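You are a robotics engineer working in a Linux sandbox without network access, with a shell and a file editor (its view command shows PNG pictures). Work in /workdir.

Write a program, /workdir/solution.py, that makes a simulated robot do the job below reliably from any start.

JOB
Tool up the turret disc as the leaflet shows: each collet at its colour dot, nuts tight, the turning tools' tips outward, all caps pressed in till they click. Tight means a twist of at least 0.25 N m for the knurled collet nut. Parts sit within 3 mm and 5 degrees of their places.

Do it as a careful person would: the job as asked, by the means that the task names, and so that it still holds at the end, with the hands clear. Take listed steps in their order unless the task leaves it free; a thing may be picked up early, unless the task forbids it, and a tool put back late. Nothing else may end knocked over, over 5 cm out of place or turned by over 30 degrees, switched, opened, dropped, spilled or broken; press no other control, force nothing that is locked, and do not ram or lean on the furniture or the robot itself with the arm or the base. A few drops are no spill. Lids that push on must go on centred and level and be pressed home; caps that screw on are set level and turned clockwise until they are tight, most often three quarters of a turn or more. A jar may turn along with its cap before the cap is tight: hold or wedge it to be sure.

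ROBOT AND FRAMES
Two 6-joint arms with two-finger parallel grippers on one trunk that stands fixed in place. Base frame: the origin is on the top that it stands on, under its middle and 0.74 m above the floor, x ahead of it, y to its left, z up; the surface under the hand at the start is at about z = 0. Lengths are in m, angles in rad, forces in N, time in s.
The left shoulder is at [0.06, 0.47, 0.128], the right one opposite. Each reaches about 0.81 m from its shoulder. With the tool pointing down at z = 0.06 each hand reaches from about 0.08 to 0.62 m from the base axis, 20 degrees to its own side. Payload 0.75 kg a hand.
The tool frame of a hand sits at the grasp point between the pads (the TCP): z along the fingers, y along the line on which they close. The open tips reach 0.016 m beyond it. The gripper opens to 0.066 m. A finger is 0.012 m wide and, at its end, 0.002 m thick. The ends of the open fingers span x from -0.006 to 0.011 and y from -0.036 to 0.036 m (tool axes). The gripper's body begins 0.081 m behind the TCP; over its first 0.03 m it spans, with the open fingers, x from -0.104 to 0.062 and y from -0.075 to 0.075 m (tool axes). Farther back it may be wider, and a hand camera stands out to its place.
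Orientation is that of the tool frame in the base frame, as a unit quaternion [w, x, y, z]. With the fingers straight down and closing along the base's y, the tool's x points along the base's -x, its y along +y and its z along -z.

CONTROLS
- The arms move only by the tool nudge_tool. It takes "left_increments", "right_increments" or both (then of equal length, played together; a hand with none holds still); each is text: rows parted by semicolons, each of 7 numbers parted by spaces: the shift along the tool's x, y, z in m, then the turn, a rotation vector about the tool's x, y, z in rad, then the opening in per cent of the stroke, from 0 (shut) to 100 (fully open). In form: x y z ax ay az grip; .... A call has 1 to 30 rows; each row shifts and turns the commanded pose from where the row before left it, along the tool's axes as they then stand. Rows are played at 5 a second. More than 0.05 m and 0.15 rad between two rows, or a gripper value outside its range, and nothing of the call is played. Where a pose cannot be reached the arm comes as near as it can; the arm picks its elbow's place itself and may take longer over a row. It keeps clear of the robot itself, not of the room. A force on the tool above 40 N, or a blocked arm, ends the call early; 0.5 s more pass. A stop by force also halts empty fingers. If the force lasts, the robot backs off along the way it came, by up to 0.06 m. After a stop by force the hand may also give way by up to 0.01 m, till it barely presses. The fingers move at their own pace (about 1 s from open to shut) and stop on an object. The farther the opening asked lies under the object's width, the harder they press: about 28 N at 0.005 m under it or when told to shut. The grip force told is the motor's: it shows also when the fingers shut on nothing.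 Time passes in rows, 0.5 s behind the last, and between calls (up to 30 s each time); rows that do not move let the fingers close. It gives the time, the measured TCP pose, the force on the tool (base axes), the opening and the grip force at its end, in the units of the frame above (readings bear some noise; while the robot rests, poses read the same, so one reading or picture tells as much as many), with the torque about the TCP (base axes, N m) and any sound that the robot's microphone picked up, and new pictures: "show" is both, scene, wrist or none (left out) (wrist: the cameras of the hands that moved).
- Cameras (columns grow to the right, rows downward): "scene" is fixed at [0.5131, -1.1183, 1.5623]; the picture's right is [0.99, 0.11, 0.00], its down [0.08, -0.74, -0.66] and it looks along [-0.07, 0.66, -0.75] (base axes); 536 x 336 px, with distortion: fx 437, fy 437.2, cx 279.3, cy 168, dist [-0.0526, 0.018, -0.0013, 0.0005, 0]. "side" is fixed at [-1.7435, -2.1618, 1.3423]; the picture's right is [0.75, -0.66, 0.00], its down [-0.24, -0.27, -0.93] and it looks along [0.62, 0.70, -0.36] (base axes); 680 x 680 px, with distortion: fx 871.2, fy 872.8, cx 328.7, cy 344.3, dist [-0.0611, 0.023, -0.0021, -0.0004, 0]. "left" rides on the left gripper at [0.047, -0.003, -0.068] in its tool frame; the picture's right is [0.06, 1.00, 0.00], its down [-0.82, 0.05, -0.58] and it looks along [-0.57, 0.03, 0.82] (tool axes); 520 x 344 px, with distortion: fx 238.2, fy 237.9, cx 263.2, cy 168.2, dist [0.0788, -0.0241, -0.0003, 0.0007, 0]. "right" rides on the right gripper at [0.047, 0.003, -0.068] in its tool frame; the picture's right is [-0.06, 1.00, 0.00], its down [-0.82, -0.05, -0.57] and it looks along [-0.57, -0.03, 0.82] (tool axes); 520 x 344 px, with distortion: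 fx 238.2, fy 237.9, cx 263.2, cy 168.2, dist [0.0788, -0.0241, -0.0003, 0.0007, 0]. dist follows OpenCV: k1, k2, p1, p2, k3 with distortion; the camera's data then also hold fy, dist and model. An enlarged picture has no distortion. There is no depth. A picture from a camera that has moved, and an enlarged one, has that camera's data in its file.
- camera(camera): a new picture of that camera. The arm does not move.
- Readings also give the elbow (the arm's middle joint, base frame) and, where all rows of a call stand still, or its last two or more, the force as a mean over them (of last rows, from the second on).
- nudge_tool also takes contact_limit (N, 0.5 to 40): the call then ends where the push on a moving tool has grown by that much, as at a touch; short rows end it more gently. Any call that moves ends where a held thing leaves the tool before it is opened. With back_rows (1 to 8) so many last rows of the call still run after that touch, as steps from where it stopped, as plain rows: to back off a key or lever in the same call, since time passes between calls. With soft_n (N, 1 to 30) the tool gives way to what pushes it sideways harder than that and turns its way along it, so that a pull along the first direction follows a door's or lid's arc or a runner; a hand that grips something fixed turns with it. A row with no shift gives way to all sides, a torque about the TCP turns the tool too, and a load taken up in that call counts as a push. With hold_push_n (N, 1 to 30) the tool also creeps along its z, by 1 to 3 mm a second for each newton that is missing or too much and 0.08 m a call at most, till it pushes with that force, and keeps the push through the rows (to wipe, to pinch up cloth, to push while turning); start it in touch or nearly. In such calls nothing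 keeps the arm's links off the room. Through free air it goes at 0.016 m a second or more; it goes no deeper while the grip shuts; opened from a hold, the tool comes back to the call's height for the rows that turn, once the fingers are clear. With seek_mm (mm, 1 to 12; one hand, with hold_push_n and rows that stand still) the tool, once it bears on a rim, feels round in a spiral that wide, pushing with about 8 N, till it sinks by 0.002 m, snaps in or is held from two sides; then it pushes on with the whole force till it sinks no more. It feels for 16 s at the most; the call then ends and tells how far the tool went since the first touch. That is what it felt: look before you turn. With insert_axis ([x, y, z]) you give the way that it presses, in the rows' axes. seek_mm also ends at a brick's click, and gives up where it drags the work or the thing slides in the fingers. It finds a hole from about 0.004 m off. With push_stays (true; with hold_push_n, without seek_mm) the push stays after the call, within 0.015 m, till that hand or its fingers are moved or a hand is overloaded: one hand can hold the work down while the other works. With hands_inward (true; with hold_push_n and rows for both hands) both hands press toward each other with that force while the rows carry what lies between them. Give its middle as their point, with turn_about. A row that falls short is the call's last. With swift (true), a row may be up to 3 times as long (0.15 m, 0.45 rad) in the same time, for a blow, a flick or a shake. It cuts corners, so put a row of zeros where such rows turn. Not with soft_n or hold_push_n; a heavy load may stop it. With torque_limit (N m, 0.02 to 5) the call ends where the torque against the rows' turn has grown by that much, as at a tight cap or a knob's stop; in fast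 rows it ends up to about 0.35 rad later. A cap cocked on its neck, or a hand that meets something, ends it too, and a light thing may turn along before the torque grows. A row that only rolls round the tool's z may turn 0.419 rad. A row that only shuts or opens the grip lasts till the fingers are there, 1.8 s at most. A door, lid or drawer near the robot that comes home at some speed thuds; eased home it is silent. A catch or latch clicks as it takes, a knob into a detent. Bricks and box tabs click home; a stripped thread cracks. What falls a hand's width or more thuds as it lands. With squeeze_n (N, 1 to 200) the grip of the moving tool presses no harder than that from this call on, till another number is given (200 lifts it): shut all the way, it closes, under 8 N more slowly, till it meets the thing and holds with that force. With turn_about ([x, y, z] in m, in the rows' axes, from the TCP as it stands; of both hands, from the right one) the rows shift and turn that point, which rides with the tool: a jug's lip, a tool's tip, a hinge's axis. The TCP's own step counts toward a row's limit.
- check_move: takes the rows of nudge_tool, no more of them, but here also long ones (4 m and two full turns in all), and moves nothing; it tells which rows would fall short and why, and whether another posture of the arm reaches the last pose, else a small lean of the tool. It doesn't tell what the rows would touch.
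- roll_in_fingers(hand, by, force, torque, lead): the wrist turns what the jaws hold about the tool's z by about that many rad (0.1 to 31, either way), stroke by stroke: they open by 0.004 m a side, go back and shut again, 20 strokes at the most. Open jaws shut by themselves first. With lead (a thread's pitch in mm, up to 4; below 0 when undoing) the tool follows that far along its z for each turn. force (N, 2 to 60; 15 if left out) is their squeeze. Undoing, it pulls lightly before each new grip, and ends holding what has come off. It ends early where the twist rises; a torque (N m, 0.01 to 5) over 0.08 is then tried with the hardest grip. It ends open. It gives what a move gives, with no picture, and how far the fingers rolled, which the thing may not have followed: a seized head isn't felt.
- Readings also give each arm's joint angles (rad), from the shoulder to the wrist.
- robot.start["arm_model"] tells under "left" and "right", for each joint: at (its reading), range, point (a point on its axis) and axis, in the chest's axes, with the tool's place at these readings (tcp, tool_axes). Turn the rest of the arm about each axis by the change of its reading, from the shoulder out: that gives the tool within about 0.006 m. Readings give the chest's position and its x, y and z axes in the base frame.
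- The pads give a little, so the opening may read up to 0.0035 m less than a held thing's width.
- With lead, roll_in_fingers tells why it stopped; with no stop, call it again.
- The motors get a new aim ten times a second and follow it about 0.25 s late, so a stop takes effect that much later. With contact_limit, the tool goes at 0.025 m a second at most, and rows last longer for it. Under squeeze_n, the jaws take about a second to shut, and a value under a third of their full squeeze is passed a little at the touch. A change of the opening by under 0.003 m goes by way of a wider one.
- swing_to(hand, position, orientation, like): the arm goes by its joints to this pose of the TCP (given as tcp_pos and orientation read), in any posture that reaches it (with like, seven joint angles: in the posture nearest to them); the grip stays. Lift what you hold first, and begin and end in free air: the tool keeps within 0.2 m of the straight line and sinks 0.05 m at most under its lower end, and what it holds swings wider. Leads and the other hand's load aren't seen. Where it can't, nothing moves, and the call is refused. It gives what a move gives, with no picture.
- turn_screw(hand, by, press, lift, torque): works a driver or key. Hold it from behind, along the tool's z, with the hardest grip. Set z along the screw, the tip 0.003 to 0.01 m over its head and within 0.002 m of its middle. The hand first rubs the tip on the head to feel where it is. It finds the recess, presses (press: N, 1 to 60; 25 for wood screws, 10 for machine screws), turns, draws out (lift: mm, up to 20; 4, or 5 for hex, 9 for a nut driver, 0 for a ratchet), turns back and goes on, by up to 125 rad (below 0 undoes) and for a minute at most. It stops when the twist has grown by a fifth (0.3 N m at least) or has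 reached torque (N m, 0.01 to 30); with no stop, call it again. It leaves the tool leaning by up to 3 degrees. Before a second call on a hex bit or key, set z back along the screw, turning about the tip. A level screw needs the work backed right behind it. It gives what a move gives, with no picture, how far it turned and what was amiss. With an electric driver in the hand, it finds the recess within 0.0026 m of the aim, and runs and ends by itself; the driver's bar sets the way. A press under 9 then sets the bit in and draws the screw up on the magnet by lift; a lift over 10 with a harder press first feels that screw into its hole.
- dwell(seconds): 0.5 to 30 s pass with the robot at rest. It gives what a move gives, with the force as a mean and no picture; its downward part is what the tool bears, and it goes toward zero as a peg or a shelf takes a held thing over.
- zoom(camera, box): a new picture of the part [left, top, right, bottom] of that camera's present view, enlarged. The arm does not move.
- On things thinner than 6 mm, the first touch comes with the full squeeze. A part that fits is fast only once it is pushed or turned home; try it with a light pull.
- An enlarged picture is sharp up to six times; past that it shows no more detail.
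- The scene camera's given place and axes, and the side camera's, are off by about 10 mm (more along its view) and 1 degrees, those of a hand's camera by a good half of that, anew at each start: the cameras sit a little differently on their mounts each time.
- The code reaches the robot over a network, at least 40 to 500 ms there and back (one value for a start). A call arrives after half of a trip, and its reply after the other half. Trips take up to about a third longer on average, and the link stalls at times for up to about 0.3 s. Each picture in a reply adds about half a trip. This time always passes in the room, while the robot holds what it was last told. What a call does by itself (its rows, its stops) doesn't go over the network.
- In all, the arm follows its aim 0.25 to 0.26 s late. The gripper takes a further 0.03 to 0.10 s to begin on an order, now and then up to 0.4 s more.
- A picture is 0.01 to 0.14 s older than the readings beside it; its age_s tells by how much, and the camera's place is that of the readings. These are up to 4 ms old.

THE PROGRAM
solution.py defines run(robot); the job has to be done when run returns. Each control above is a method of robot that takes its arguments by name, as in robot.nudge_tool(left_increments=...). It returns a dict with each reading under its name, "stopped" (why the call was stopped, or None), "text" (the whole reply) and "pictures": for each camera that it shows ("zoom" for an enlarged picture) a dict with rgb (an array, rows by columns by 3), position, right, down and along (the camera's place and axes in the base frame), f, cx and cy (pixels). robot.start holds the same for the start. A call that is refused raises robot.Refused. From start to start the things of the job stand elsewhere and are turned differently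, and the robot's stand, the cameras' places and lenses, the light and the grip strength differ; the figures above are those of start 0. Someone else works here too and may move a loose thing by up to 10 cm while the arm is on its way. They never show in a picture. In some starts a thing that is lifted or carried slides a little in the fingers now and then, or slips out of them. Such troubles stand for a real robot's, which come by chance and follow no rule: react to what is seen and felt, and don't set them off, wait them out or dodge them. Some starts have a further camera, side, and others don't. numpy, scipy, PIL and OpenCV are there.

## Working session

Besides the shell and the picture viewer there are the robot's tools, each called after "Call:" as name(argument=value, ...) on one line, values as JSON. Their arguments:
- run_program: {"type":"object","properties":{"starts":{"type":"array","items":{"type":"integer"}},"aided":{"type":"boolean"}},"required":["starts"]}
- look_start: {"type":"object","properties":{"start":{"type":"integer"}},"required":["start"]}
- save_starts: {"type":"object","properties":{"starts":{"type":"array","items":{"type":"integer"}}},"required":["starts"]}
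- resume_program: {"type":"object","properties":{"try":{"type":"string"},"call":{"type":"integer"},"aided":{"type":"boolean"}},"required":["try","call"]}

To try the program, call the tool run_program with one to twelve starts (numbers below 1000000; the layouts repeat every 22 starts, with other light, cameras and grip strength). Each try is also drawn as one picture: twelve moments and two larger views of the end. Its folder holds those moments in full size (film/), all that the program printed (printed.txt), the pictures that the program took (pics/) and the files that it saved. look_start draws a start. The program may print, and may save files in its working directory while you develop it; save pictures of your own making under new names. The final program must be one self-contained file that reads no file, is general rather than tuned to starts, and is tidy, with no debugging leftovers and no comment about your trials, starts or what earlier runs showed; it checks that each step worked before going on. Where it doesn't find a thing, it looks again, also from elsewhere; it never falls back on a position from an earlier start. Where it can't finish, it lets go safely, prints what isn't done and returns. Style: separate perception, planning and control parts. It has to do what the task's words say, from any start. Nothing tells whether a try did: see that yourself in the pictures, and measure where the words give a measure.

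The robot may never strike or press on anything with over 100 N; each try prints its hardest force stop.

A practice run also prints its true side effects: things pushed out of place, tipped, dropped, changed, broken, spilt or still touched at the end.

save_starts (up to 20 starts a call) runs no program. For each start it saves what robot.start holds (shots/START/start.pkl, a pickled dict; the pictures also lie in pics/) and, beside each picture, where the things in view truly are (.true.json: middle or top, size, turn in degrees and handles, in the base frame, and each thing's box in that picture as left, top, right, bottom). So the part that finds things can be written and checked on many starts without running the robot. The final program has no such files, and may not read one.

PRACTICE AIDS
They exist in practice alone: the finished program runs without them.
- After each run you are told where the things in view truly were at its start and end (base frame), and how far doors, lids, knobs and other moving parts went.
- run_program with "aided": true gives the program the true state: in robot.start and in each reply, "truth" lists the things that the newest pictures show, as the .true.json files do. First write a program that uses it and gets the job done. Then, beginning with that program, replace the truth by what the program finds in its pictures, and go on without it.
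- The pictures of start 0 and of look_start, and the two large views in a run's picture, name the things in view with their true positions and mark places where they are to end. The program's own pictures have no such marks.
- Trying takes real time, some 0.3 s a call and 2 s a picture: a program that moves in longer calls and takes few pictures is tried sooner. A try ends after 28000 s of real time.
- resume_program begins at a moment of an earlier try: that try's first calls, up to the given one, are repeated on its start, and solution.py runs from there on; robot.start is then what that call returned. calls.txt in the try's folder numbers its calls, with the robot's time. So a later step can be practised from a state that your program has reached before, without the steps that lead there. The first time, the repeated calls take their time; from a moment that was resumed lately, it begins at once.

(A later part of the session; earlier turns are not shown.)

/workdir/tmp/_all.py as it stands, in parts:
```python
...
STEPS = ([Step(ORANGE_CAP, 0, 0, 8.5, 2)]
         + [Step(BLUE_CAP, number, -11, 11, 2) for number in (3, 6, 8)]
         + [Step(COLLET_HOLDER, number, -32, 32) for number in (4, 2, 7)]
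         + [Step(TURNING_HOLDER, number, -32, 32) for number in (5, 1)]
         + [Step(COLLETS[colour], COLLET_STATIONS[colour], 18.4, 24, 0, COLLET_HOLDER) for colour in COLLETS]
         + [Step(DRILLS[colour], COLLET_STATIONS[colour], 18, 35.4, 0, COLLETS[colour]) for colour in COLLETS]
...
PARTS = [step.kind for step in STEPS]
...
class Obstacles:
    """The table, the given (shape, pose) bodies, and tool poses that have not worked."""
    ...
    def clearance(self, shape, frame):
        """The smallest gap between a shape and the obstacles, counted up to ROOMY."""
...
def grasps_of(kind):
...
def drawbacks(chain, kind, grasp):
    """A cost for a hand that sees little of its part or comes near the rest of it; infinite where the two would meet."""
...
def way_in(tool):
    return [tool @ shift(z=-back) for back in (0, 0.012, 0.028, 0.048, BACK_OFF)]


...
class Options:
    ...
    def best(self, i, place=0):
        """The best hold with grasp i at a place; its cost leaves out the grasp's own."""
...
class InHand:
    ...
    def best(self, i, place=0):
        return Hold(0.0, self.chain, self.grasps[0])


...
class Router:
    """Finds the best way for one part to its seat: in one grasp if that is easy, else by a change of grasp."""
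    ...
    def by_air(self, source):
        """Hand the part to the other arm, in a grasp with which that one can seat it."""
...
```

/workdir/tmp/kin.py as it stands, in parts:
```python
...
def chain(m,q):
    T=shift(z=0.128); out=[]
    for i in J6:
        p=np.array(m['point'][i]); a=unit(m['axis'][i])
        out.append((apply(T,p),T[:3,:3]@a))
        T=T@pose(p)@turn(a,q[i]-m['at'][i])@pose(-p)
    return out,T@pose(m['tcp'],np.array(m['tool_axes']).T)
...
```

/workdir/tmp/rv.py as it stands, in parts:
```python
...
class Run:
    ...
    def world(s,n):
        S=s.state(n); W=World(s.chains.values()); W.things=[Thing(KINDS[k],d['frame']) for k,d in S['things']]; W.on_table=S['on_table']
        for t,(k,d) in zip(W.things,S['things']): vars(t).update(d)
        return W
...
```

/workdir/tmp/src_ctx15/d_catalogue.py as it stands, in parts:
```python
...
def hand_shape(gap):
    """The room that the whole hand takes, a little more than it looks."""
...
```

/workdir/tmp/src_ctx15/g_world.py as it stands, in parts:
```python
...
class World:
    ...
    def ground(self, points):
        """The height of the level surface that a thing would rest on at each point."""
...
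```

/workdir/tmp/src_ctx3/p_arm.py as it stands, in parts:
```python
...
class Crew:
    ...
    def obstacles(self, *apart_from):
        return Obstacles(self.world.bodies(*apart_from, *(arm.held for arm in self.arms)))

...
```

```bash
cd /workdir && cat src/l_grasps.py; grep -n "THREADING_TOOL\|FACING_TOOL\|def turning_tool\|Band(" src/d_catalogue.py
```

```text
# =============================================================================
# Planning: grasps
# =============================================================================

BACK_OFF = 0.07


class Grasp(NamedTuple):
    """A way to hold a part: the tool's pose in the part's frame, and the width that the fingers meet."""
    frame: np.ndarray
    width: float
    cost: float = 0.0
    family: tuple = ()   # the same for grasps that come from the same direction
    held: bool = False   # whether a hand has the part so just now


class Hold(NamedTuple):
    """An arm's grasp on a part that is at a certain pose, and the opening with which it comes and goes."""
    cost: float
    chain: Chain = None
    grasp: Grasp = None
    frame: np.ndarray = None
    opening: float = 0.0

    @property
    def tool(self):
        return self.frame @ self.grasp.frame


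NO_HOLD = Hold(np.inf)


def cheapest(choices):
    return min(choices, key=lambda choice: choice[0])


def pitched(height, azimuth, pitch, bite):
    """The tool, pitched from a part's axis, with its fingertips `bite` beyond a point on that axis."""
    return (shift(z=height) @ turn(UP, azimuth) @ turn(Y_AXIS, pitch) @ POINTING_DOWN
            @ shift(-PAD_X, 0, bite - TIP_Z))


@lru_cache(maxsize=None)
def grasps_of(kind):
    grasps = []
    pitches = np.union1d(np.arange(-170, 181, 10), (-25, -15, -5, 5, 15, 25))
    for band in kind.bands:
        azimuths = range(0, 360 // (kind.symmetry or 360), 360 // (band.sides or 24))
        heights = np.linspace(band.bottom + 3, band.top - 1, min(10, int((band.top - band.bottom) / 2.5) + 1))
        for height, bite, pitch in itertools.product(heights, (2.5, 6, 10), pitches):
            sine, cosine = abs(math.sin(pitch * DEG)) + 1e-6, math.cos(pitch * DEG)
            ahead, behind = min(bite / (abs(cosine) + 1e-6), 5.5 / sine), min(16, 6.5 / sine)
            below, above = (ahead, behind) if cosine > 0 else (behind, ahead)
            low, high = max(band.bottom, height - below), min(band.top, height + above)
            if high - low < 5:
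                continue
            overhang = abs((low + high) / 2 - kind.shape.middle[2] / MM) * sine
            cost = (band.cost + 2.5 * ramp(high - low, 13, 5) + 0.2 * (pitch < 0) + 0.01 * overhang
                    + sine * ramp(bite, 9, 2.5) * (0.3 if band.sides else 1.2))
            grasps += [Grasp(pitched(height * MM, azimuth * DEG, pitch * DEG, bite * MM), band.width, cost,
                             (band, azimuth, pitch)) for azimuth in azimuths]
    return grasps


def lowest_point(tools, tips_only=False):
    """How low the hand reaches at each of these poses."""
    corners = hand_shape(40).corners
    corners = corners[corners[:, 2] > 0] if tips_only else corners[ConvexHull(corners).vertices]
    return (tools[..., 2, :3] @ corners.T).min(axis=-1) + tools[..., 2, 3]


def crampedness(chain, tools):
    """A cost for fingers in the room round its own base that an arm keeps clear of."""
    costs, near = np.zeros(len(tools)), np.linalg.norm((tools[:, :3, 3] - chain.shoulder)[:, :2], axis=1) < 0.23
    fingers = hand_shape(56).skin[hand_shape(56).skin[:, 2] > -0.06][::8]
    spots = tools[near, None, :3, 3] + fingers @ tools[near, :3, :3].swapaxes(1, 2)
    gaps = np.maximum(np.linalg.norm((spots - chain.shoulder)[..., :2], axis=-1) - 0.112, spots[..., 2] - 0.08)
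    costs[near] = 8 * ramp(gaps.min(axis=1), 0.02, -0.012)
    return costs


def foot_doubt(kind, grasp, eye):
    """How far the foot of a part that is held so may be from where it is seen to be from an eye on the hand."""
    grip = inverse(grasp.frame)
    points, tangents, weights = kind.shape.seen_from(apply(grasp.frame, eye))
    points = apply(grip, points)
    weights = weights * ~finger_shape(grasp.width - 1.5).hides(eye + 3 * (points - eye), eye, MM)
    normals = unit(np.cross(points - eye, tangents @ grip[:3, :3].T))
    slopes, foot = (np.column_stack([ways[:, ::2], np.cross(spots - PAD[:3, 3], ways)[:, 1]])
                    for spots, ways in ((points, normals), (grip[None, :3, 3], np.cross(Y_AXIS, grip[None, :3, 2]))))
    information = slopes.T @ (slopes * weights[:, None]) / MM ** 2 + np.diag(1 / np.square([2 * MM, 2 * MM, 6 * DEG]))
    return math.sqrt(foot[0] @ np.linalg.solve(information, foot[0]))


DRAWBACKS = {}


def drawbacks(chain, kind, grasp):
    """A cost for a hand that sees little of its part or comes near the rest of it; infinite where the two would meet."""
    key = chain, kind, grasp.frame.tobytes()
    if key not in DRAWBACKS and not grasp.held:
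        alone, hand = Obstacles([(kind.shape, np.eye(4))], table=False), hand_shape(round(grasp.width) + 3)
        DRAWBACKS[key] = next((cost for deeper, cost in ((0, np.inf), (2.5, 0.5))
                               if alone.clearance(hand, grasp.frame @ shift(z=deeper * MM)) < 0.9 * MM), 0.0)
        if DRAWBACKS[key] < np.inf:
            doubt = max(foot_doubt(kind, grasp, apply(chain.true_mount(), (0, down, 0))) for down in (-5 * MM, 5 * MM))
            DRAWBACKS[key] += min(1.5, ramp(doubt, 0.8 * MM, 3 * MM))
    return 0.0 if grasp.held else DRAWBACKS[key]


def way_in(tool):
    return [tool @ shift(z=-back) for back in (0, 0.012, 0.028, 0.048, BACK_OFF)]


def hand_at(opening):
    return [(hand_shape(round(opening)), np.eye(4))]


def least_gap(leeway):
    return 0.0 if leeway else 1.2 * MM


class Options:
    """How well one arm can use each grasp on a part at each of some places.

    places[p] lists the poses, all alike to look at, that the part may have at place p. rise is how far
    it travels straight up from there or down to there; floor is the level of what it stands on or in;
    lean is the cost of a tool at 45 degrees, and blind that of a camera that looks past what lies below.
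    With leeway, as for a part that is already in the hand, the arm may go nearer to its limits and to things.
    """

    def __init__(self, chain, obstacles, kind, grasps, places, rise=0.0, floor=0.0, lean=0.4, blind=0.0, leeway=False):
        self.chain, self.obstacles, self.kind, self.grasps = chain, obstacles, kind, grasps
        self.places, self.rise, self.floor = np.array(places), rise, floor
        self.leeway = leeway or grasps[0].held
        self.least_gap = least_gap(self.leeway)
        self.own = np.array([grasp.cost for grasp in grasps])
        self.rough = self.awkwardness(self.places @ np.array([grasp.frame for grasp in grasps])[:, None, None], lean, blind)
        self.bound = self.rough.min(axis=2)
        self.known = {}

    def awkwardness(self, tools, lean, blind):
        costs = np.full(tools.shape[:-2], np.inf)
        downward = (tools[..., 2, 2] < 0.2) & (tools[..., 2, 3] > -TIP_Z)
        downward[downward] = lowest_point(tools[downward], tips_only=True) > self.floor + self.least_gap
        downward[downward] = lowest_point(tools[downward]) > self.least_gap
        tools = tools[downward]
        ends = [tools, shift(z=self.rise) @ tools, tools @ shift(z=-BACK_OFF * 0.7)]
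        joints = [self.chain.joints_for(end) for end in ends]
        swings = np.max([np.abs(q - joints[0]).max(axis=-1) for q in joints], axis=0)
        strains = [self.chain.strain(end, self.kind in HOLDERS, self.leeway) for end in ends]
        costs[downward] = (np.max(strains, axis=0) + ramp(swings, 0.45, 0.9) + np.where(swings > 0.9 + 0.2 * self.leeway, np.inf, 0)
                           + lean * (np.arccos(np.clip(-tools[:, 2, 2], -1, 1)) / (45 * DEG)) ** 2
                           + blind * ramp(tools[:, 2, :3] @ self.chain.mount[:3, 2], -0.65, -0.3)
                           + self.obstacles.wariness(tools) + crampedness(self.chain, tools))
        return costs

    def best(self, i, place=0):
        """The best hold with grasp i at a place; its cost leaves out the grasp's own."""
        if (i, place) not in self.known:
            grasp, hold = self.grasps[i], NO_HOLD
            costs = self.rough[i, place] + drawbacks(self.chain, self.kind, grasp)
            for k in np.argsort(costs):
                if costs[k] >= hold.cost - 0.1:
                    break
                frame = self.places[place, k]
                crowding, opening = self.crowding(frame @ grasp.frame, grasp.width)
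                hold = cheapest([hold, Hold(costs[k] + crowding, self.chain, grasp, frame, opening)])
            self.known[i, place] = hold
        return self.known[i, place]

    def crowding(self, tool, width):
        """The cost of the hand's nearness to other things, and the opening that makes it least."""
        least = self.obstacles.clearance_along(hand_at(width), [tool])
        if least < self.least_gap:
            return np.inf, 0
        rising = line(tool, shift(z=self.rise) @ tool, 0.02)[1:]
        least = min(least, self.obstacles.clearance_along(hand_at(width), rising) + 2 * MM)
        costs = []
        for narrowness, more in enumerate((16, 8, 4) if self.leeway else (16, 8)):
            opening = min(66, round(width) + more)
            room = min(least, self.obstacles.clearance_along(hand_at(opening), way_in(tool)))
            costs.append((1.5 * ramp(room, 7 * MM, MM) + 0.6 * narrowness if room > self.least_gap else np.inf, opening))
            if room >= least:
                break
        return min(costs)


class InHand:
    """The one option for a part that an arm already holds."""

    def __init__(self, chain, kind, grasp):
        self.chain, self.kind, self.grasps = chain, kind, [grasp._replace(cost=0.0)]
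        self.own, self.bound, self.least_gap = np.zeros(1), np.zeros((1, 1)), least_gap(True)

    def best(self, i, place=0):
        return Hold(0.0, self.chain, self.grasps[0])


def best_grasp(stages, place=0, patience=250):
    """The cost of the grasp that serves all the stages best, and its hold at each of them."""
    own = stages[0].own
    bounds = own + sum(stage.bound[:, place] for stage in stages)
    best = (np.inf, [NO_HOLD] * len(stages))
    for count, i in enumerate(np.argsort(bounds)):
        if bounds[i] >= best[0] - 0.015 * count or (count > patience and best[0] < np.inf):
            break
        cost, holds = own[i], []
        for stage in stages:
            if cost < best[0]:
                holds.append(stage.best(i, place))
                cost += holds[-1].cost
        best = cheapest([best, (cost, holds)])
    return best


def best_place(sides, costs, patience=25):
    """The cost of the place that suits all the sides best, each with a grasp of its own, and their holds."""
    bounds = costs + sum((side.own[:, None] + side.bound).min(axis=0) for side in sides)
    best = (np.inf, [NO_HOLD] * len(sides))
    for count, place in enumerate(np.argsort(bounds)[:patience]):
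        if bounds[place] >= best[0] - 0.15 * count:
            break
        results = [best_grasp([side], place) for side in sides]
        best = cheapest([best, (costs[place] + sum(cost for cost, _ in results), [holds[0] for _, holds in results])])
    return best


def shortlist(stage, allowed, count=10):
    """Good grasps from different directions that work at a stage, with its cost added to theirs."""
    bounds = np.where(allowed, stage.own + stage.bound[:, 0], np.inf)
    tries, chosen = Counter(), {}
    for i in np.argsort(bounds):
        grasp = stage.grasps[i]
        if bounds[i] == np.inf or len(chosen) == count or sum(tries.values()) > 150:
            break
        if grasp.family not in chosen and tries[grasp.family] < 8 and drawbacks(stage.chain, stage.kind, grasp) < np.inf:
            tries[grasp.family] += 1
            if stage.best(i).cost < np.inf:
                chosen[grasp.family] = grasp._replace(cost=grasp.cost + stage.best(i).cost)
    return list(chosen.values())
112:def turning_tool_shape(colour, insert):
122:class Band(NamedTuple):
177:                tilts(0, 62.6, 90, 180), [Band(13.5, 22.5, 32), Band(0, 13.5, 18, cost=1)])
179:                  tilts(0, 60, 90, 180), [Band(10.4, 21, 52), Band(0, 10.4, 39.8, cost=1)])
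181:FLANGE, SHANK = Band(32, 50, 46, 4), Band(0, 32, 18, cost=3)
184:                     tilts(0, 66.4, 90, 108, 180), [FLANGE, Band(50, 73, 32, cost=1.5), SHANK])
186:                      "black", 4, tilts(0, 66.4, 90, 106, 180), [FLANGE, Band(50, 74, 32, 4), SHANK])
189:                        [Band(22, 34, 25), Band(0, 20, 22.5, cost=2)])
191:SPOT_DRILL = Kind("spot drill", drill_shape("brass", 4, 66, 4), "brass", 0, tilts(0, 90), [Band(0, 62, 8)])
192:TWIST_DRILL = Kind("twist drill", drill_shape("black", 5, 76, 3), "black", 0, tilts(0, 90), [Band(0, 73, 10)])
193:REAMER = Kind("reamer", drill_shape("steel", 6, 74, 1), "steel", 0, tilts(0, 90), [Band(0, 73, 12)])
194:NUT = Kind("nut", nut_shape(), "black", 0, tilts(0, 90, 180), [Band(0, 25, 41.5)])
198:TOOL_BANDS = [Band(0, 65, 12, 4)]
199:FACING_TOOL = Kind("facing tool", turning_tool_shape("black", [(23.1, 0), (12, 5.7), (1.9, 0), (12, -5.7)]), "black", 1,
201:THREADING_TOOL = Kind("threading tool", turning_tool_shape("steel", [(21.5, 0), (7.2, 5.9), (7.2, -5.9)]), "steel", 1,
206:             ((SPOT_DRILL, TWIST_DRILL, REAMER, FACING_TOOL, THREADING_TOOL),
241:         + [Step(FACING_TOOL, 1, 18, 24, 0, TURNING_HOLDER), Step(THREADING_TOOL, 5, 18, 24, 0, TURNING_HOLDER)])
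```

```bash
cd /workdir && cat src/k_clearance.py; sed -n 1,75p src/d_catalogue.py
```

```text
# =============================================================================
# Planning: clearance and paths
# =============================================================================

ROOMY = 0.03
TRAVEL_HEIGHT = 0.095


class Obstacles:
    """The table, the given (shape, pose) bodies, and tool poses that have not worked."""

    def __init__(self, bodies, table=True, setbacks=()):
        self.table, self.setbacks = table, setbacks
        self.bodies = [(shape, inverse(frame), apply(frame, shape.skin)) for shape, frame in bodies]
        self.centres = np.array([apply(frame, shape.middle) for shape, frame in bodies]).reshape(-1, 3)
        self.radii = np.array([shape.radius for shape, _ in bodies])

    def clearance(self, shape, frame):
        """The smallest gap between a shape and the obstacles, counted up to ROOMY."""
        corners, back = apply(frame, shape.corners), inverse(frame)
        gap = min(ROOMY, corners[:, 2].min()) if self.table else ROOMY
        bounds = shape.distance_to(apply(back, self.centres)) - self.radii
        for i in np.argsort(bounds):
            if bounds[i] > gap or gap < -ROOMY / 10:
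                break
            other, into, skin = self.bodies[i]
            local = apply(back, skin)
            local = local[((local > shape.bounds[0] - gap) & (local < shape.bounds[1] + gap)).all(axis=1)]
            gap = min(gap, other.distance_to(apply(into, corners)).min(), shape.distance_to(local).min(initial=gap))
        return gap

    def wariness(self, tools):
        """A cost for each tool pose that is like one that has not worked."""
        costs = np.zeros(len(tools))
        for failed in self.setbacks:
            local = inverse(failed) @ tools
            costs += 2 * ((np.linalg.norm(local[:, :3, 3], axis=1) < 0.02) & (local[:, 2, 2] > 0.95) & (local[:, 1, 1] > 0.8))
        return costs

    def clearance_along(self, moving, tools):
        """The smallest gap over some tool poses; moving lists (shape, pose in the tool)."""
        gap = ROOMY
        for tool in tools:
            for shape, frame in moving:
                gap = min(gap, self.clearance(shape, tool @ frame))
            if gap < 0:
                break
        return gap


def line(start, end, step=0.012):
    count = int(np.linalg.norm(end[:3, 3] - start[:3, 3]) / step) + 2
    return [blend(start, end, share) for share in np.linspace(0, 1, count)]


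def arc(chain, start, end, step=0.06):
    """Tool poses on the way that the joints take from one pose to another."""
    a, b = chain.joints_for(start), chain.joints_for(end)
    count = int((np.abs(b - a) * (1, 1, 0.8, 0.5, 0.5, 0.3)).max() / step) + 2
    return [chain.links(q)[2] for q in np.linspace(a, b, count)]


def raised(chain, tool, height):
    """The pose lifted, and drawn in toward the shoulder or tilted as far as the arm's length and its joints need."""
    longest = np.clip(chain.stretch(tool), 0.935, 0.97)
    tool = shift(z=height) @ tool
    inward = unit((chain.shoulder - tool[:3, 3]) * (1, 1, 0))
    for _ in range(50):
        if chain.stretch(tool) > longest:
            tool = shift(*inward * 5 * MM) @ tool
    for _ in range(3):
        tool = pose(tool[:3, 3], chain.links(chain.allowed(chain.joints_for(tool)))[2][:3, :3])
    return tool


def plan_path(chain, obstacles, moving, start, end, lowest):
    """Waypoints, joined by joint moves, that lead from start to end with room to spare; or None.

    All but short ways keep the hand and its load above the given height.
    """
    at_ends = np.array([min(0.018, obstacles.clearance_along(moving, [tool])) for tool in (start, end)])

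    def is_clear(a, b, share=1.0):
        for tool in arc(chain, a, b)[1:]:
            away = np.array([np.linalg.norm(tool[:3, 3] - place[:3, 3]) for place in (start, end)])
            need = min(0.018, *(at_ends - 0.2 * np.abs(at_ends) - MM + 0.1 * away))
            if obstacles.clearance_along(moving, [tool]) < min(need, share * need):
                return False
        return True

    def above(tool, level):
        rise = level - min(apply(tool @ frame, shape.corners)[:, 2].min() for shape, frame in moving)
        return [raised(chain, tool, rise)] if rise > 0.01 else []

    if np.abs(chain.joints_for(start) - chain.joints_for(end)).max() < 0.2 and is_clear(start, end):
        return [end]
    for share, level in itertools.product((1, 0.4, 0.1), (lowest, 0.14, 0.19, 0.24, 0.29)):
        out, back = above(start, max(level, lowest)), above(end, max(level, lowest))
        between = (start[:3, 3] + end[:3, 3]) / 2
        upright = raised(chain, pose(between * (1, 1, 0), POINTING_DOWN[:3, :3]), level + 0.1)
        for stops in (out + back, out + [upright] + back):
            if all(is_clear(p, q, share) for p, q in zip([start] + stops, stops + [end])):
                return stops + [end]
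    return None
# =============================================================================
# The job's things (sizes in millimetres, each part from its foot up)
# =============================================================================

HUB_HEIGHT = 8.5
DISC_LEVEL = 59.8
COLLET_STATIONS = {"red": 2, "yellow": 4, "green": 7}


def station(number, radius=101.7, height=0.0):
    """A station's place on the disc's face, with x pointing outward."""
    return turn(UP, (number - 1) * 45 * DEG) @ shift(radius * MM, 0, height * MM)


def dot(colour):
    return station(COLLET_STATIONS[colour], 46, HUB_HEIGHT)


def disc_shape():
    shape = Shape(4.0).in_colour("grey").prism(regular(8, 133.2), -40, 0, foot=0)
    shape.prism(regular(8, 78), 0, HUB_HEIGHT, foot=0).circle(21, HUB_HEIGHT)
    shape.spacing = 2.5
    for number in range(1, 9):
        shape.circle(10.2, 0, station(number)[:2, 3] / MM)
    for colour in COLLET_STATIONS:
        shape.circle(8.6, HUB_HEIGHT, dot(colour)[:2, 3] / MM, weight=2)
    return shape


def plate_shape():
    shape = Shape(4.0).in_colour("white").prism(rectangle(78.6, 118.9), -36.5, 0, foot=0.3)
    for centre in itertools.product((-42.1, 42.1), (-82.2, 0, 82.2)):
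        shape.circle(10.5, 0, centre)
    return shape


def leaflet_shape():
    shape, face = Shape(8.0).in_colour("white"), (-260, 0, 143)
    corners = np.array([(0, -210, 0), (0, 210, 0), (143, 210, 260), (143, -210, 260)])
    for a, b in zip(corners, np.roll(corners, -1, axis=0)):
        shape.line(a, b, face, face)
    return shape.solid([*corners, (195, -210, 0), (195, 210, 0)])


def mast_shape():
    shape = Shape(6.0).in_colour("grey").lathe([(52, 0), (52, 45)]).in_colour("black").lathe([(45, 45), (34, 115)])
    return shape.solid([(x + back, y, z) for back, z, size in ((0, 100, 22), (-190, 700, 60)) for x, y in regular(8, size)])


def arm_base_shape():
    shape = Shape(5.0).in_colour("black").prism(regular(8, 100), 0, 8).lathe([(66, 8), (63, 80)])
    return shape.lathe([(52, 80), (45, 150)]).box((-185, -60), (-55, 55), (0, 62))


PAD_X = 3.0 * MM
TIP_Z = 16.0 * MM
PAD = shift(PAD_X, 0, TIP_Z - 5 * MM)


@lru_cache(maxsize=None)
def finger_shape(gap):
    """Both fingers in the tool's frame; the edges are those that the camera sees of open ones."""
    shape = Shape(2.0).in_colour("black")
    tip = [(8.1, 0, 16), (8.1, 1.7, 16), (-1.7, 0, 16), (-1.7, 1.7, 16)]
    middle = [(18.9, 3, -29), (18.9, 15.2, -29), (-9.5, 0, -29), (-9.5, 14, -29)]
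    root = [(26, 4, -68), (26, 21, -68), (-16, 0, -68), (-16, 21, -68)]
    for side in (1, -1):
        a, b, c = ((np.array(ring) + (0, gap / 2, 0)) * (1, side, 1) for ring in (tip, middle, root))
        shape.line(a[1], b[1], -UP, -UP).line(a[2], 1.4 * b[2] - 0.4 * a[2], -UP, -UP)
        shape.line(a[0], a[2], -UP, -UP, 4).line(a[0], a[1], -UP, -UP, 4)
        shape.solid([*a, *b]).solid([*b, *c])
    return shape


@lru_cache(maxsize=None)
```

```bash
cd /workdir && cat > tmp/t120.py <<'E'
exec(open('/workdir/tmp/rv.py').read())
R=Run('041_start167')
W=R.world(1342); W.setbacks=[]
t=[t for t in W.things if t.kind in PARTS and not t.fitted][0]
step=STEPS[-1]; chains=list(R.chains.values())
print(W.ground(t.middle), np.round(t.frame,3))
for leeway in (False,True):
    r=Router(W,chains,step,t,leeway)
    for o in r.picks:
        fin=np.where(np.isfinite(o.bound[:,0]))[0]
        print(leeway,len(fin),Counter(o.grasps[i].family[1:] for i in fin).most_common(8))
        print('  ok',[(o.grasps[i].family[1:],round(drawbacks(o.chain,t.kind,o.grasps[i]),1),round(o.best(i).cost,1)) for i in fin[:12]])
        print('  air',r.by_air(o).cost)
E
python tmp/t120.py; grep -n "def ground" -A14 src/g_world.py
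```

```text
0.0 [[ 0.754 -0.006  0.657  0.153]
 [ 0.657  0.026 -0.753 -0.014]
 [-0.012  1.     0.024  0.006]
 [ 0.     0.     0.     1.   ]]
False 95 [((270, np.int64(-100)), 10), ((270, np.int64(-90)), 10), ((90, np.int64(90)), 10), ((90, np.int64(100)), 10), ((90, np.int64(80)), 9), ((270, np.int64(-110)), 9), ((90, np.int64(110)), 9), ((270, np.int64(-80)), 8)]
  ok [((270, np.int64(-100)), np.float64(0.0), inf), ((270, np.int64(-90)), np.float64(0.1), inf), ((270, np.int64(-80)), np.float64(0.1), inf), ((270, np.int64(-70)), np.float64(0.1), inf), ((90, np.int64(70)), np.float64(0.0), inf), ((90, np.int64(80)), np.float64(0.0), inf), ((90, np.int64(90)), np.float64(0.0), inf), ((90, np.int64(100)), np.float64(0.0), inf), ((270, np.int64(-110)), np.float64(0.0), inf), ((270, np.int64(-100)), np.float64(0.1), inf), ((270, np.int64(-90)), np.float64(0.1), inf), ((270, np.int64(-80)), np.float64(0.1), inf)]
  air inf
False 132 [((270, np.int64(-100)), 10), ((270, np.int64(-90)), 10), ((270, np.int64(-80)), 10), ((270, np.int64(-70)), 10), ((90, np.int64(70)), 10), ((90, np.int64(80)), 10), ((90, np.int64(90)), 10), ((90, np.int64(100)), 10)]
  ok [((270, np.int64(-100)), np.float64(0.1), inf), ((270, np.int64(-90)), np.float64(0.1), inf), ((270, np.int64(-80)), np.float64(0.1), inf), ((270, np.int64(-70)), np.float64(0.2), inf), ((90, np.int64(70)), np.float64(0.0), inf), ((90, np.int64(80)), np.float64(0.0), inf), ((90, np.int64(90)), np.float64(0.0), inf), ((90, np.int64(100)), np.float64(0.0), inf), ((270, np.int64(-110)), np.float64(0.0), inf), ((270, np.int64(-100)), np.float64(0.1), inf), ((270, np.int64(-90)), np.float64(0.1), inf), ((270, np.int64(-80)), np.float64(0.1), inf)]
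  air inf
True 134 [((270, np.int64(-90)), 15), ((90, np.int64(90)), 15), ((90, np.int64(80)), 11), ((270, np.int64(-130)), 10), ((270, np.int64(-120)), 10), ((270, np.int64(-110)), 10), ((270, np.int64(-100)), 10), ((90, np.int64(100)), 10)]
  ok [((270, np.int64(-130)), np.float64(0.0), inf), ((270, np.int64(-120)), np.float64(0.0), inf), ((270, np.int64(-110)), np.float64(0.0), inf), ((270, np.int64(-100)), np.float64(0.0), inf), ((270, np.int64(-90)), np.float64(0.1), inf), ((270, np.int64(-80)), np.float64(0.1), inf), ((270, np.int64(-70)), np.float64(0.1), inf), ((90, np.int64(70)), np.float64(0.0), inf), ((90, np.int64(80)), np.float64(0.0), inf), ((90, np.int64(90)), np.float64(0.0), inf), ((90, np.int64(100)), np.float64(0.0), inf), ((90, np.int64(110)), np.float64(0.1), inf)]
  air inf
True 194 [((270, np.int64(-90)), 15), ((90, np.int64(90)), 15), ((270, np.int64(-80)), 11), ((90, np.int64(80)), 11), ((270, np.int64(-130)), 10), ((270, np.int64(-120)), 10), ((270, np.int64(-110)), 10), ((270, np.int64(-100)), 10)]
  ok [((270, np.int64(-130)), np.float64(0.0), inf), ((270, np.int64(-120)), np.float64(0.0), inf), ((270, np.int64(-110)), np.float64(0.0), inf), ((270, np.int64(-100)), np.float64(0.1), inf), ((270, np.int64(-90)), np.float64(0.1), inf), ((270, np.int64(-80)), np.float64(0.1), inf), ((270, np.int64(-70)), np.float64(0.2), inf), ((270, np.int64(-60)), np.float64(0.3), inf), ((270, np.int64(-50)), np.float64(0.3), inf), ((90, np.int64(50)), np.float64(0.0), inf), ((90, np.int64(60)), np.float64(0.0), inf), ((90, np.int64(70)), np.float64(0.0), inf)]
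  air inf
53:    def ground(self, points):
54-        """The height of the level surface that a thing would rest on at each point."""
55-        heights = np.zeros(points.shape[:-1])
56-        for thing in self.things:
57-            if thing.kind in (DISC, PLATE, RACK, ARM_BASE):
58-                local = apply(inverse(thing.frame), points)[..., :2]
59-                for solid in thing.shape.solids:
60-                    walls = np.abs(solid.normals[:, 2]) < 0.5
61-                    inside = (local @ solid.normals[walls, :2].T < solid.offsets[walls]).all(axis=-1)
62-                    heights = np.where(inside, np.maximum(heights, solid.corners[:, 2].max() + thing.frame[2, 3]), heights)
63-        return heights
64-
65-    def mosaic(self, views, maps, points):
66-        """The mean of the views' maps at the points, nearer views counting more; NaN marks no evidence."""
67-        total, weights = np.zeros(points.shape[:2]), np.full(points.shape[:2], 1.0)
```

```bash
cd /workdir && cat src/r_handling.py src/j_tracking.py; sed -n 120,176p src/d_catalogue.py
```

```text
# =============================================================================
# Control: taking, passing on and letting go
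# =============================================================================

class Handler:
    PRESENT, HELD = 0.33, 0.33

    def __init__(self, crew):
        self.crew, self.world = crew, crew.world

    def pick(self, thing, hold):
        """Take a thing from where it rests and lift it clear, unless it turns out to need another grasp."""
        arm = self.crew.arm_for(hold)
        thing.frame, arm.opening = hold.frame, hold.opening
        self.crew.go(arm, hold.tool @ shift(z=-BACK_OFF))
        self.confirm(arm, thing)
        if thing.shape.moved(hold.frame, thing.frame) > 7 * MM:
            return
        obstacles = Obstacles(self.world.bodies(thing))
        rise = next((z for z in (0.04, 0.06) if obstacles.clearance(thing.shape, shift(z=z) @ thing.frame) > 4 * MM), 0.08)
        self.grab(arm, thing, hold.grasp)
        self.take_up(arm, thing, hold.grasp)
        self.world.handled.add(thing.kind)
        if not arm.glide(shift(z=rise) @ arm.tool, UP, step=0.014, give=0.03):
            raise Trouble(f"the {thing.kind.name} does not come up")

    def confirm(self, arm, thing):
        view = arm.zoom(apply(thing.frame, thing.shape.middle + 1.3 * (thing.shape.corners - thing.shape.middle)), 4)
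        score, frame = sight_resting(self.world, view, thing)
        if score < self.PRESENT:
            raise Trouble(f"the {thing.kind.name} is not where it was seen", thing.middle)
        thing.frame = frame

    def grab(self, arm, thing, grasp):
        """Bring the open fingers round a thing and shut them."""
        self.reach(arm, thing, thing.frame @ grasp.frame)
        self.shut(arm, thing, grasp.width)

    @staticmethod
    def reach(arm, thing, tool):
        arm.move([tool @ shift(z=-0.026)], straight=True, speed=0.1)
        if not arm.glide(tool @ shift(z=-MM), tool[:3, 2], PAD[:3, 3], step=6 * MM, give=7 * MM):
            raise Trouble(f"something keeps the {arm.side} hand from the {thing.kind.name}", thing.middle)

    @staticmethod
    def shut(arm, thing, width):
        arm.set_opening(0)
        if not -4 < arm.gap - width < 2:
            raise Trouble(f"the fingers shut to {arm.gap:.0f} mm on the {thing.kind.name}", thing.middle)

    @staticmethod
    def take_up(arm, thing, grasp):
        arm.held, arm.grasp = thing, grasp._replace(held=True)
        arm.grip = between_fingers(inverse(arm.tool) @ thing.frame, grasp)

    def check_grip(self, arm):
        """Look how the held part sits in the fingers; in doubt, against a second background too."""
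        thing, known, start = arm.held, between_fingers(arm.grip, arm.grasp), arm.tool
        corners = apply(thing.frame, thing.shape.corners)
        views = [arm.zoom(np.vstack([corners, corners - UP * 0.8 * slide_range(thing.shape)]), 4)]
        score, grip = sight_held(views, thing.shape, known)
        if score < self.HELD or thing.shape.moved(known, grip) > 4 * MM:
            self.crew.travel(arm, shift(*unit(arm.chain.shoulder - start[:3, 3]) * (0.035, 0.035, 0) + 0.025 * UP) @ start)
            corners = apply(thing.frame, thing.shape.corners)
            views.append(arm.zoom(np.vstack([corners, corners - UP * slide_range(thing.shape)]), 2.5))
            score, grip = sight_held(views, thing.shape, known)
            self.crew.travel(arm, start)
        arm.grip, arm.sure = grip if score > 0.8 * self.HELD else known, score > self.HELD
        thing.frame = arm.tool @ arm.grip

    @staticmethod
    def let_go(arm, opening, back_off=True):
        """Open the fingers and draw the hand back."""
        arm.held = None
        arm.set_opening(opening)
        if back_off:
            tool = arm.tool
            arm.glide(tool @ shift(z=-0.03), -tool[:3, 2], step=0.016, give=0.02)
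            arm.move([tool @ shift(z=-BACK_OFF)], straight=True, speed=0.12)

    def draw_clear(self, arm):
        """Take a hand that is among the things, or at the other hand, out the way it came."""
        other = self.crew.other(arm)
        bodies = self.world.bodies(arm.held) + ([] if arm.held else [(hand_shape(round(other.gap)), other.tool)])
        cramped = Obstacles(bodies).clearance_along(arm.moving_bodies(), [arm.tool]) < 0.015
        if arm.held and cramped:
            arm.glide(shift(z=0.04) @ arm.tool, UP, give=0.03)
        elif not arm.held and (cramped or arm.opening == 0):
            self.let_go(arm, arm.opening or min(arm.STROKE, arm.gap + 12), cramped)

    def set_down(self, hold):
        """Put the held part on the table."""
        arm = self.crew.arm_for(hold)
        self.crew.go(arm, raised(arm.chain, shift(z=0.02) @ hold.frame @ inverse(arm.grip), RUN_UP))
        self.check_grip(arm)
        tool, thing = hold.frame @ inverse(arm.grip), arm.held
        arm.move([shift(z=0.02) @ tool], straight=True, speed=0.07)
        if arm.glide(shift(z=4 * MM) @ tool, -UP, step=6 * MM):
            arm.glide(shift(z=-(4 if arm.sure else 12) * MM) @ tool, -UP, step=4 * MM, give=4 * MM, guided=True)
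        arm.relax()
        if arm.sure and arm.tool[2, 3] > tool[2, 3] + 8 * MM:
            raise Trouble(f"something lies where the {thing.kind.name} was to be put down", thing.middle)
        thing.frame = shift(*(thing.frame - hold.frame)[:2, 3]) @ hold.frame
        self.let_go(arm, hold.opening)

    def hand_over(self, giving, taking):
        """Pass the held part to the other hand."""
        giver, taker = self.crew.arm_for(giving), self.crew.arm_for(taking)
        thing = giver.held
        self.crew.go(giver, giving.tool)
        self.check_grip(giver)
        taker.opening = taking.opening
        self.crew.travel(taker, thing.frame @ taking.grasp.frame @ shift(z=-BACK_OFF))
        view = taker.zoom(apply(thing.frame, thing.shape.corners), 4)
        thing.frame = sight_offered(view, thing, giver.moving_bodies()[0][0], giver.tool).frame
        self.grab(taker, thing, taking.grasp)
        self.take_up(taker, thing, taking.grasp)
        self.let_go(giver, giving.opening)
        self.crew.park(giver)
# =============================================================================
# Perception: keeping track of a part in close views
# =============================================================================

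def sight_resting(world, view, thing):
    """The (score, pose) of a thing that should still be about where it was, though it may have tipped over."""
    side_on = min(1.0, ramp(unit(view.frame[:3, 3] - thing.middle)[2], 0.7, 0.4))
    spread = [4 * MM, 4 * MM, (0.4 + 2.5 * side_on) * MM, 0.5 * DEG, 0.5 * DEG, 5 * DEG]
    search = Search(world, [view], thing)
    guesses = [thing.frame, search.slide(thing.shape, thing.frame, [view], 8 * MM)[1]]
    guesses += [shift(z=z * MM) @ thing.frame for z in (-4, 4) if side_on]
    score, frame = search.judge(thing.kind, guesses, [view], (4, 3, 2, 1, 0.7), spread, known=True)
    if score < Search.CLEAR and not world.rack_round(frame):
        tipped = search.identify(thing.kind, thing.middle * (1, 1, 0) + UP * world.ground(thing.middle))
        if tipped[0] > max(1.2 * score, Search.LIKELY):
            return tipped
    return score, frame


def between_fingers(grip, grasp):
    """The part's pose in the tool as shut fingers allow it: it can only slide and pivot between them."""
    return twist(untwist(grip @ grasp.frame) * (1, 0, 1, 0, 1, 0)) @ inverse(grasp.frame)


def slide_range(shape):
    """How far a part may slide along its axis and still be in the fingers."""
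    return max(14 * MM, 0.42 * shape.bounds[1, 2])


def sight_held(views, shape, grip):
    """The score of a held part, and its pose in the tool, allowing that it has slid or pivoted between the fingers."""
    views = [view.on_hand() for view in views]
    axis, angles = unit(grip[:3, 2] * (1, 0, 1)), np.arange(-48, 49, 3) * DEG
    along, across = (np.arange(-count, count + 1) * MM for count in (round(slide_range(shape) / MM), 12))
    moves = lattice(across, across[11:14], along) @ np.array([np.cross(Y_AXIS, axis), Y_AXIS, axis])
    slips = lattice(angles * 0.03, across, 2.5 * across[11:14], along)
    frames = [PAD @ turn(Y_AXIS, angle) @ inverse(PAD) @ grip for angle in angles]
    scores, away = 0.0, np.linalg.norm(slips, axis=1)
    for view in views:
        maps = view.wide_edge_maps(max(1.0, view.focal[0] / 240))
        scores += np.concatenate([found / (total + 10) for found, total in
                                  (outline_scores(view, maps, shape, frame, moves) for frame in frames)])
    straight = np.abs(slips[:, :2]).max(axis=1) < 2.5 * MM
    likeliest = (peaks(scores * (away < 4.5 * MM), slips, 4, 2 * MM) + peaks(scores * (1 - 5 * away), slips, 8, 2 * MM)
                 + peaks(scores * straight, slips, 6, 5 * MM))
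    fits = [fit_pose(shape, start, views, np.array([1.4, 1, 0.7, 0.5, 0.5]) * MM,
                     [1.5 * MM, 0.5 * MM, 1.5 * MM, 0.7 * DEG, 2 * DEG, 0.7 * DEG])
            for start in [grip] + [shift(*moves[i % len(moves)]) @ frames[i // len(moves)] for i in set(likeliest)]]
    best = max(fits, key=lambda fit: fit.seen * (fit.support - 0.33) + 15 * len(views) * vivid_agreement(views, shape, fit.frame)
               - (8 * len(views) + 0.05 * fit.seen) * math.tanh(shape.moved(grip, fit.frame) / (8 * MM)))
    return best.support * best.seen / (best.seen + 10 * len(views)), best.frame


def sight_seated(world, views, thing, guesses, floor):
    """The (score, pose) of a part that is on its seat's axis, near one of these poses and most likely the first."""
    search, spread = Search(world, views, thing, floor=floor), [0.6 * MM, 0.6 * MM, 1.5 * MM, DEG, DEG, 2 * DEG]
    results = [search.judge(thing.kind, [guess], views, (2.5, 2, 1.4, 1, 0.7), spread, known=True) for guess in guesses]
    return max(results, key=lambda result: result[0] * (1.1 if result is results[0] else 1))


def sight_fixed(world, view, thing, frame, reach):
    """Fit a thing on the disc, or the disc itself, for the small error of the arm's present posture."""
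    fits = [fit_pose(thing.shape, start, [view], np.array([3, 2, 1.5, 1, 0.7]) * MM,
                     [1.5 * MM, 1.5 * MM, MM, 0.25 * DEG, 0.25 * DEG, 0.3 * DEG], others=world.bodies(thing))
            for start in (frame, Search.slide(thing.shape, frame, [view], reach)[1])]
    return fits[1] if fits[1].support > 1.1 * fits[0].support else fits[0]


def sight_offered(view, thing, hand, tool):
    """Fit a part that the other hand holds out."""
    return fit_pose(thing.shape, thing.frame, [view], np.array([5, 4, 3, 2, 1.4, 1, 0.7]) * MM,
                    [2 * MM] * 3 + [1 * DEG] * 3, others=[(hand, tool)])


class Band(NamedTuple):
    """A stretch of a part's axis that the fingers can take: round, or flat on `sides` sides."""
    bottom: float
    top: float
    width: float
    sides: int = 0
    cost: float = 0.0


class Kind:
    """A sort of thing.

    symmetry is how often it looks the same in a turn about its axis (0: always).
    rests lists the (tilt, spin) in degrees at which it can lie on a level surface; the first is upright,
    which a slender part keeps only in a hole. swing is the range of headings that it may have.
    """

    def __init__(self, name, shape, colour, symmetry, rests=((0, 0),), bands=(), level=None, swing=2 * math.pi):
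        self.name, self.shape, self.colour, self.symmetry, self.bands = name, shape, colour, symmetry, bands
        self.rests, self.swing = [], swing
        for tilt, spin in rests:
            tipped = turn(Y_AXIS, tilt * DEG) @ turn(UP, spin * DEG)
            x, y, _ = apply(tipped, shape.middle)
            height = -apply(tipped, shape.corners)[:, 2].min() if level is None else level
            self.rests.append(shift(-x, -y, height) @ tipped)
        self.level = self.rests[0][2, 3]
        self.stands = np.ptp(shape.corners[shape.corners[:, 2] < MM, 0]) > 15 * MM or len(rests) == 1
        self.free_rests = self.rests if self.stands else self.rests[1:]

    def twins(self, frame, round_count=24):
        """The poses that look the same as the given one."""
        count = self.symmetry or round_count
        return np.array([frame @ turn(UP, 2 * math.pi * k / count) for k in range(count)])

    def headings(self, rest, step):
        """The turns about the vertical that give different looks to a resting pose."""
        upright = abs(rest[2, 2]) > 0.99
        if upright and not self.symmetry:
            return [0.0]
        span = self.swing / (self.symmetry if upright else 1)
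        return np.arange(-span / 2, span / 2 - 1e-6, step)


def tilts(*angles):
    return [(angle, 0) for angle in angles]


DISC = Kind("disc", disc_shape(), "grey", 1, level=DISC_LEVEL * MM)
PLATE = Kind("plate", plate_shape(), "white", 2)
RACK = Kind("rack", Shape(3.0).in_colour("white").prism(rectangle(60.1, 117.9), -29, 0, foot=0.3), "white", 2)
LEAFLET = Kind("leaflet", leaflet_shape(), "white", 1, swing=60 * DEG)
MAST = Kind("mast", mast_shape(), "black", 1)
ARM_BASE = Kind("arm base", arm_base_shape(), "black", 1)

BLUE_CAP = Kind("blue cap", cap_shape("blue", 8.8, 13.5, 16, 24.1, 1.55), "blue", 0,
```

```bash
cd /workdir && cat >> tmp/t120.py <<'E'
print()
for n in (1302,1342,1383,1423,1464,1510,1551):
    W=R.world(n); W.setbacks=[]
    t=[t for t in W.things if t.kind in PARTS and not t.fitted][0]
    r=Router(W,chains,step,t,True); res=[]
    for o in r.picks:
        for i in np.where(np.isfinite(o.bound[:,0]))[0]:
            tool=t.frame@o.grasps[i].frame
            res.append((round(1e3*min(r.obstacles.clearance(hand_shape(16),T) for T in way_in(tool)),1),o.chain.shoulder[1]>0,o.grasps[i].family[1:]))
    print(n,sorted(res,reverse=True)[:3])
E
python tmp/t120.py | tail -7; sed -n 75,92p src/d_catalogue.py; grep -n "def strain" -A16 src/b_kinematics.py
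```

```text
1302 [(np.float64(-2.3), np.True_, (90, np.int64(120))), (np.float64(-2.3), np.False_, (90, np.int64(120))), (np.float64(-2.9), np.True_, (270, np.int64(-120)))]
1342 [(np.float64(-2.4), np.True_, (270, np.int64(-120))), (np.float64(-2.4), np.False_, (270, np.int64(-120))), (np.float64(-3.0), np.True_, (90, np.int64(120)))]
1383 [(np.float64(-3.6), np.True_, (90, np.int64(100))), (np.float64(-3.6), np.False_, (90, np.int64(100))), (np.float64(-3.8), np.True_, (90, np.int64(120)))]
1423 [(np.float64(-3.7), np.True_, (90, np.int64(100))), (np.float64(-3.7), np.False_, (90, np.int64(100))), (np.float64(-4.1), np.True_, (90, np.int64(120)))]
1464 [(np.float64(-4.5), np.True_, (90, np.int64(110))), (np.float64(-4.5), np.False_, (90, np.int64(110))), (np.float64(-5.9), np.True_, (270, np.int64(-90)))]
1510 [(np.float64(-3.5), np.True_, (270, np.int64(-100))), (np.float64(-3.5), np.False_, (270, np.int64(-100))), (np.float64(-4.7), np.True_, (270, np.int64(-80)))]
1551 [(np.float64(-3.5), np.True_, (270, np.int64(-120))), (np.float64(-3.5), np.False_, (270, np.int64(-120))), (np.float64(-4.0), np.True_, (90, np.int64(120)))]
@lru_cache(maxsize=None)
def hand_shape(gap):
    """The room that the whole hand takes, a little more than it looks."""
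    shape = Shape(5.0).box((-26, 33), (-79, 79), (-109, -66)).box((20, 66), (-22, 22), (-100, -61))
    shape.box((-119, -50), (-31, 31), (-146, -84)).box((-60, 39), (-39, 39), (-235, -95))
    shape.spacing = 2.0
    rings = [((8.1, -2), 1.7, 16), ((22, -25), 27, -45), ((26, -26), 30, -68)]
    for side in (1, -1):
        shape.solid([(x, side * (gap / 2 + y), z) for xs, thickness, z in rings for x in xs for y in (0, thickness)])
    return shape


def cap_shape(colour, stem, neck, head, top, bevel):
    shape = Shape(2.0).in_colour(colour).lathe([(stem, 0), (stem, neck)])
    return shape.lathe([(head, neck), (head, top - bevel), (head - bevel, top)])


def holder_shape(colour):
78:    def strain(self, tools, heavy=False, leeway=0):
79-        """How awkward each pose is for the arm; infinite where it should not go, unless there is leeway.
80-
81-        In a nearly straight arm the joints' friction reads as a large force, the more so under a heavy load.
82-        """
83-        q, stretch, margin = self.joints_for(tools), self.stretch(tools), 0.16 - 0.07 * leeway
84-        inside = ((q > self.limits[:, 0] + margin) & (q < self.limits[:, 1] - margin)).all(axis=-1)
85-        possible = (inside & (stretch < 0.977 + 0.01 * leeway) & (q[..., 4] > (15 - 3 * leeway) * DEG)
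86-                    & (np.abs(q[..., 0]) < 2.2))
87-        cost = (ramp(stretch, 0.9, 0.945 if heavy else 0.975) * 3 + ramp(q[..., 4], 40 * DEG, 14 * DEG) * 2
88-                + ramp(np.abs(q[..., 3]), 0.8, 2.9) * 2 + ramp(np.abs(q[..., 5]), 0.5, 2.9) * 0.6)
89-        return np.where(possible, cost, np.inf)
90-
91-    def correction(self, q, errors):
92-        """The motion, in the base frame, from the pose that is read to the true one."""
93-        points, axes, tool = self.links(q)
94-        shoulder, elbow, wrist = points[1:4]
```

```bash
cd /workdir && cat > tmp/t121.py <<'E'
exec(open('/workdir/tmp/rv.py').read())
R=Run('041_start167'); step=STEPS[-1]; chains=list(R.chains.values())
print([k for k in sorted(R.D['states']) if k>1540])
for n in (1342,1551,1593):
    W=R.world(n); W.setbacks=[]
    t=[t for t in W.things if t.kind in PARTS and not t.fitted][0]
    print(n,np.round(t.frame,3))
    g=[g for g in grasps_of(t.kind) if g.family[1:]==(90,90)]
    for gr in g[::6]:
        tool=t.frame@gr.frame
        print(np.round(tool[:3,3]*1e3),[(o.kind.name,round(1e3*c,1)) for o in W.things if o is not t for c in [Obstacles([(o.shape,o.frame)],table=False).clearance(hand_shape(16),tool)] if c<0.01])
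E
python tmp/t121.py
```

```text
[1551, 1607, 1625, 1688]
1342 [[ 0.754 -0.006  0.657  0.153]
 [ 0.657  0.026 -0.753 -0.014]
 [-0.012  1.     0.024  0.006]
 [ 0.     0.     0.     1.   ]]
[153. -14.  19.] [('disc', np.float64(-2.0)), ('turning holder', np.float64(-11.4)), ('facing tool', np.float64(2.4))]
[162. -24.  19.] [('disc', np.float64(-2.0)), ('collet holder', np.float64(7.2)), ('turning holder', np.float64(-10.5)), ('facing tool', np.float64(2.4)), ('nut', np.float64(2.9))]
[171. -34.  20.] [('disc', np.float64(-2.0)), ('red collet', np.float64(-2.3)), ('collet holder', np.float64(-6.0)), ('turning holder', np.float64(-4.7)), ('spot drill', np.float64(5.7)), ('facing tool', np.float64(3.4)), ('nut', np.float64(-10.5))]
[180. -45.  20.] [('disc', np.float64(-1.6)), ('red collet', np.float64(-15.5)), ('collet holder', np.float64(-15.7)), ('turning holder', np.float64(4.8)), ('spot drill', np.float64(-7.5)), ('nut', np.float64(-19.5))]
[189. -55.  20.] [('disc', np.float64(-0.7)), ('red collet', np.float64(-21.3)), ('collet holder', np.float64(-15.7)), ('turning holder', np.float64(7.2)), ('spot drill', np.float64(-17.2)), ('nut', np.float64(-21.4))]
1551 [[ 0.752  0.006  0.659  0.153]
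 [ 0.659  0.033 -0.751 -0.015]
 [-0.026  0.999  0.021  0.007]
 [ 0.     0.     0.     1.   ]]
[154. -14.  20.] [('disc', np.float64(-2.2)), ('turning holder', np.float64(-12.5)), ('facing tool', np.float64(0.9))]
[162. -25.  21.] [('disc', np.float64(-2.2)), ('collet holder', np.float64(6.6)), ('turning holder', np.float64(-9.8)), ('facing tool', np.float64(0.9)), ('nut', np.float64(2.3))]
[171. -35.  21.] [('disc', np.float64(-2.2)), ('red collet', np.float64(-3.0)), ('collet holder', np.float64(-6.7)), ('turning holder', np.float64(-4.8)), ('spot drill', np.float64(5.1)), ('facing tool', np.float64(3.8)), ('nut', np.float64(-11.1))]
[180. -45.  21.] [('disc', np.float64(-1.8)), ('red collet', np.float64(-16.2)), ('collet holder', np.float64(-15.4)), ('turning holder', np.float64(3.6)), ('spot drill', np.float64(-8.2)), ('facing tool', np.float64(9.7)), ('nut', np.float64(-20.3))]
[189. -55.  22.] [('disc', np.float64(-0.9)), ('red collet', np.float64(-21.0)), ('collet holder', np.float64(-15.4)), ('turning holder', np.float64(7.3)), ('spot drill', np.float64(-18.2)), ('nut', np.float64(-20.9))]
1593 [[ 0.752  0.006  0.659  0.153]
 [ 0.659  0.033 -0.751 -0.015]
 [-0.026  0.999  0.021  0.007]
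 [ 0.     0.     0.     1.   ]]
[154. -14.  20.] [('disc', np.float64(-2.2)), ('turning holder', np.float64(-12.5)), ('facing tool', np.float64(0.9))]
[162. -25.  21.] [('disc', np.float64(-2.2)), ('collet holder', np.float64(6.6)), ('turning holder', np.float64(-9.8)), ('facing tool', np.float64(0.9)), ('nut', np.float64(2.3))]
[171. -35.  21.] [('disc', np.float64(-2.2)), ('red collet', np.float64(-3.0)), ('collet holder', np.float64(-6.7)), ('turning holder', np.float64(-4.8)), ('spot drill', np.float64(5.1)), ('facing tool', np.float64(3.8)), ('nut', np.float64(-11.1))]
[180. -45.  21.] [('disc', np.float64(-1.8)), ('red collet', np.float64(-16.2)), ('collet holder', np.float64(-15.4)), ('turning holder', np.float64(3.6)), ('spot drill', np.float64(-8.2)), ('facing tool', np.float64(9.7)), ('nut', np.float64(-20.3))]
[189. -55.  22.] [('disc', np.float64(-0.9)), ('red collet', np.float64(-21.0)), ('collet holder', np.float64(-15.4)), ('turning holder', np.float64(7.3)), ('spot drill', np.float64(-18.2)), ('nut', np.float64(-20.9))]
```

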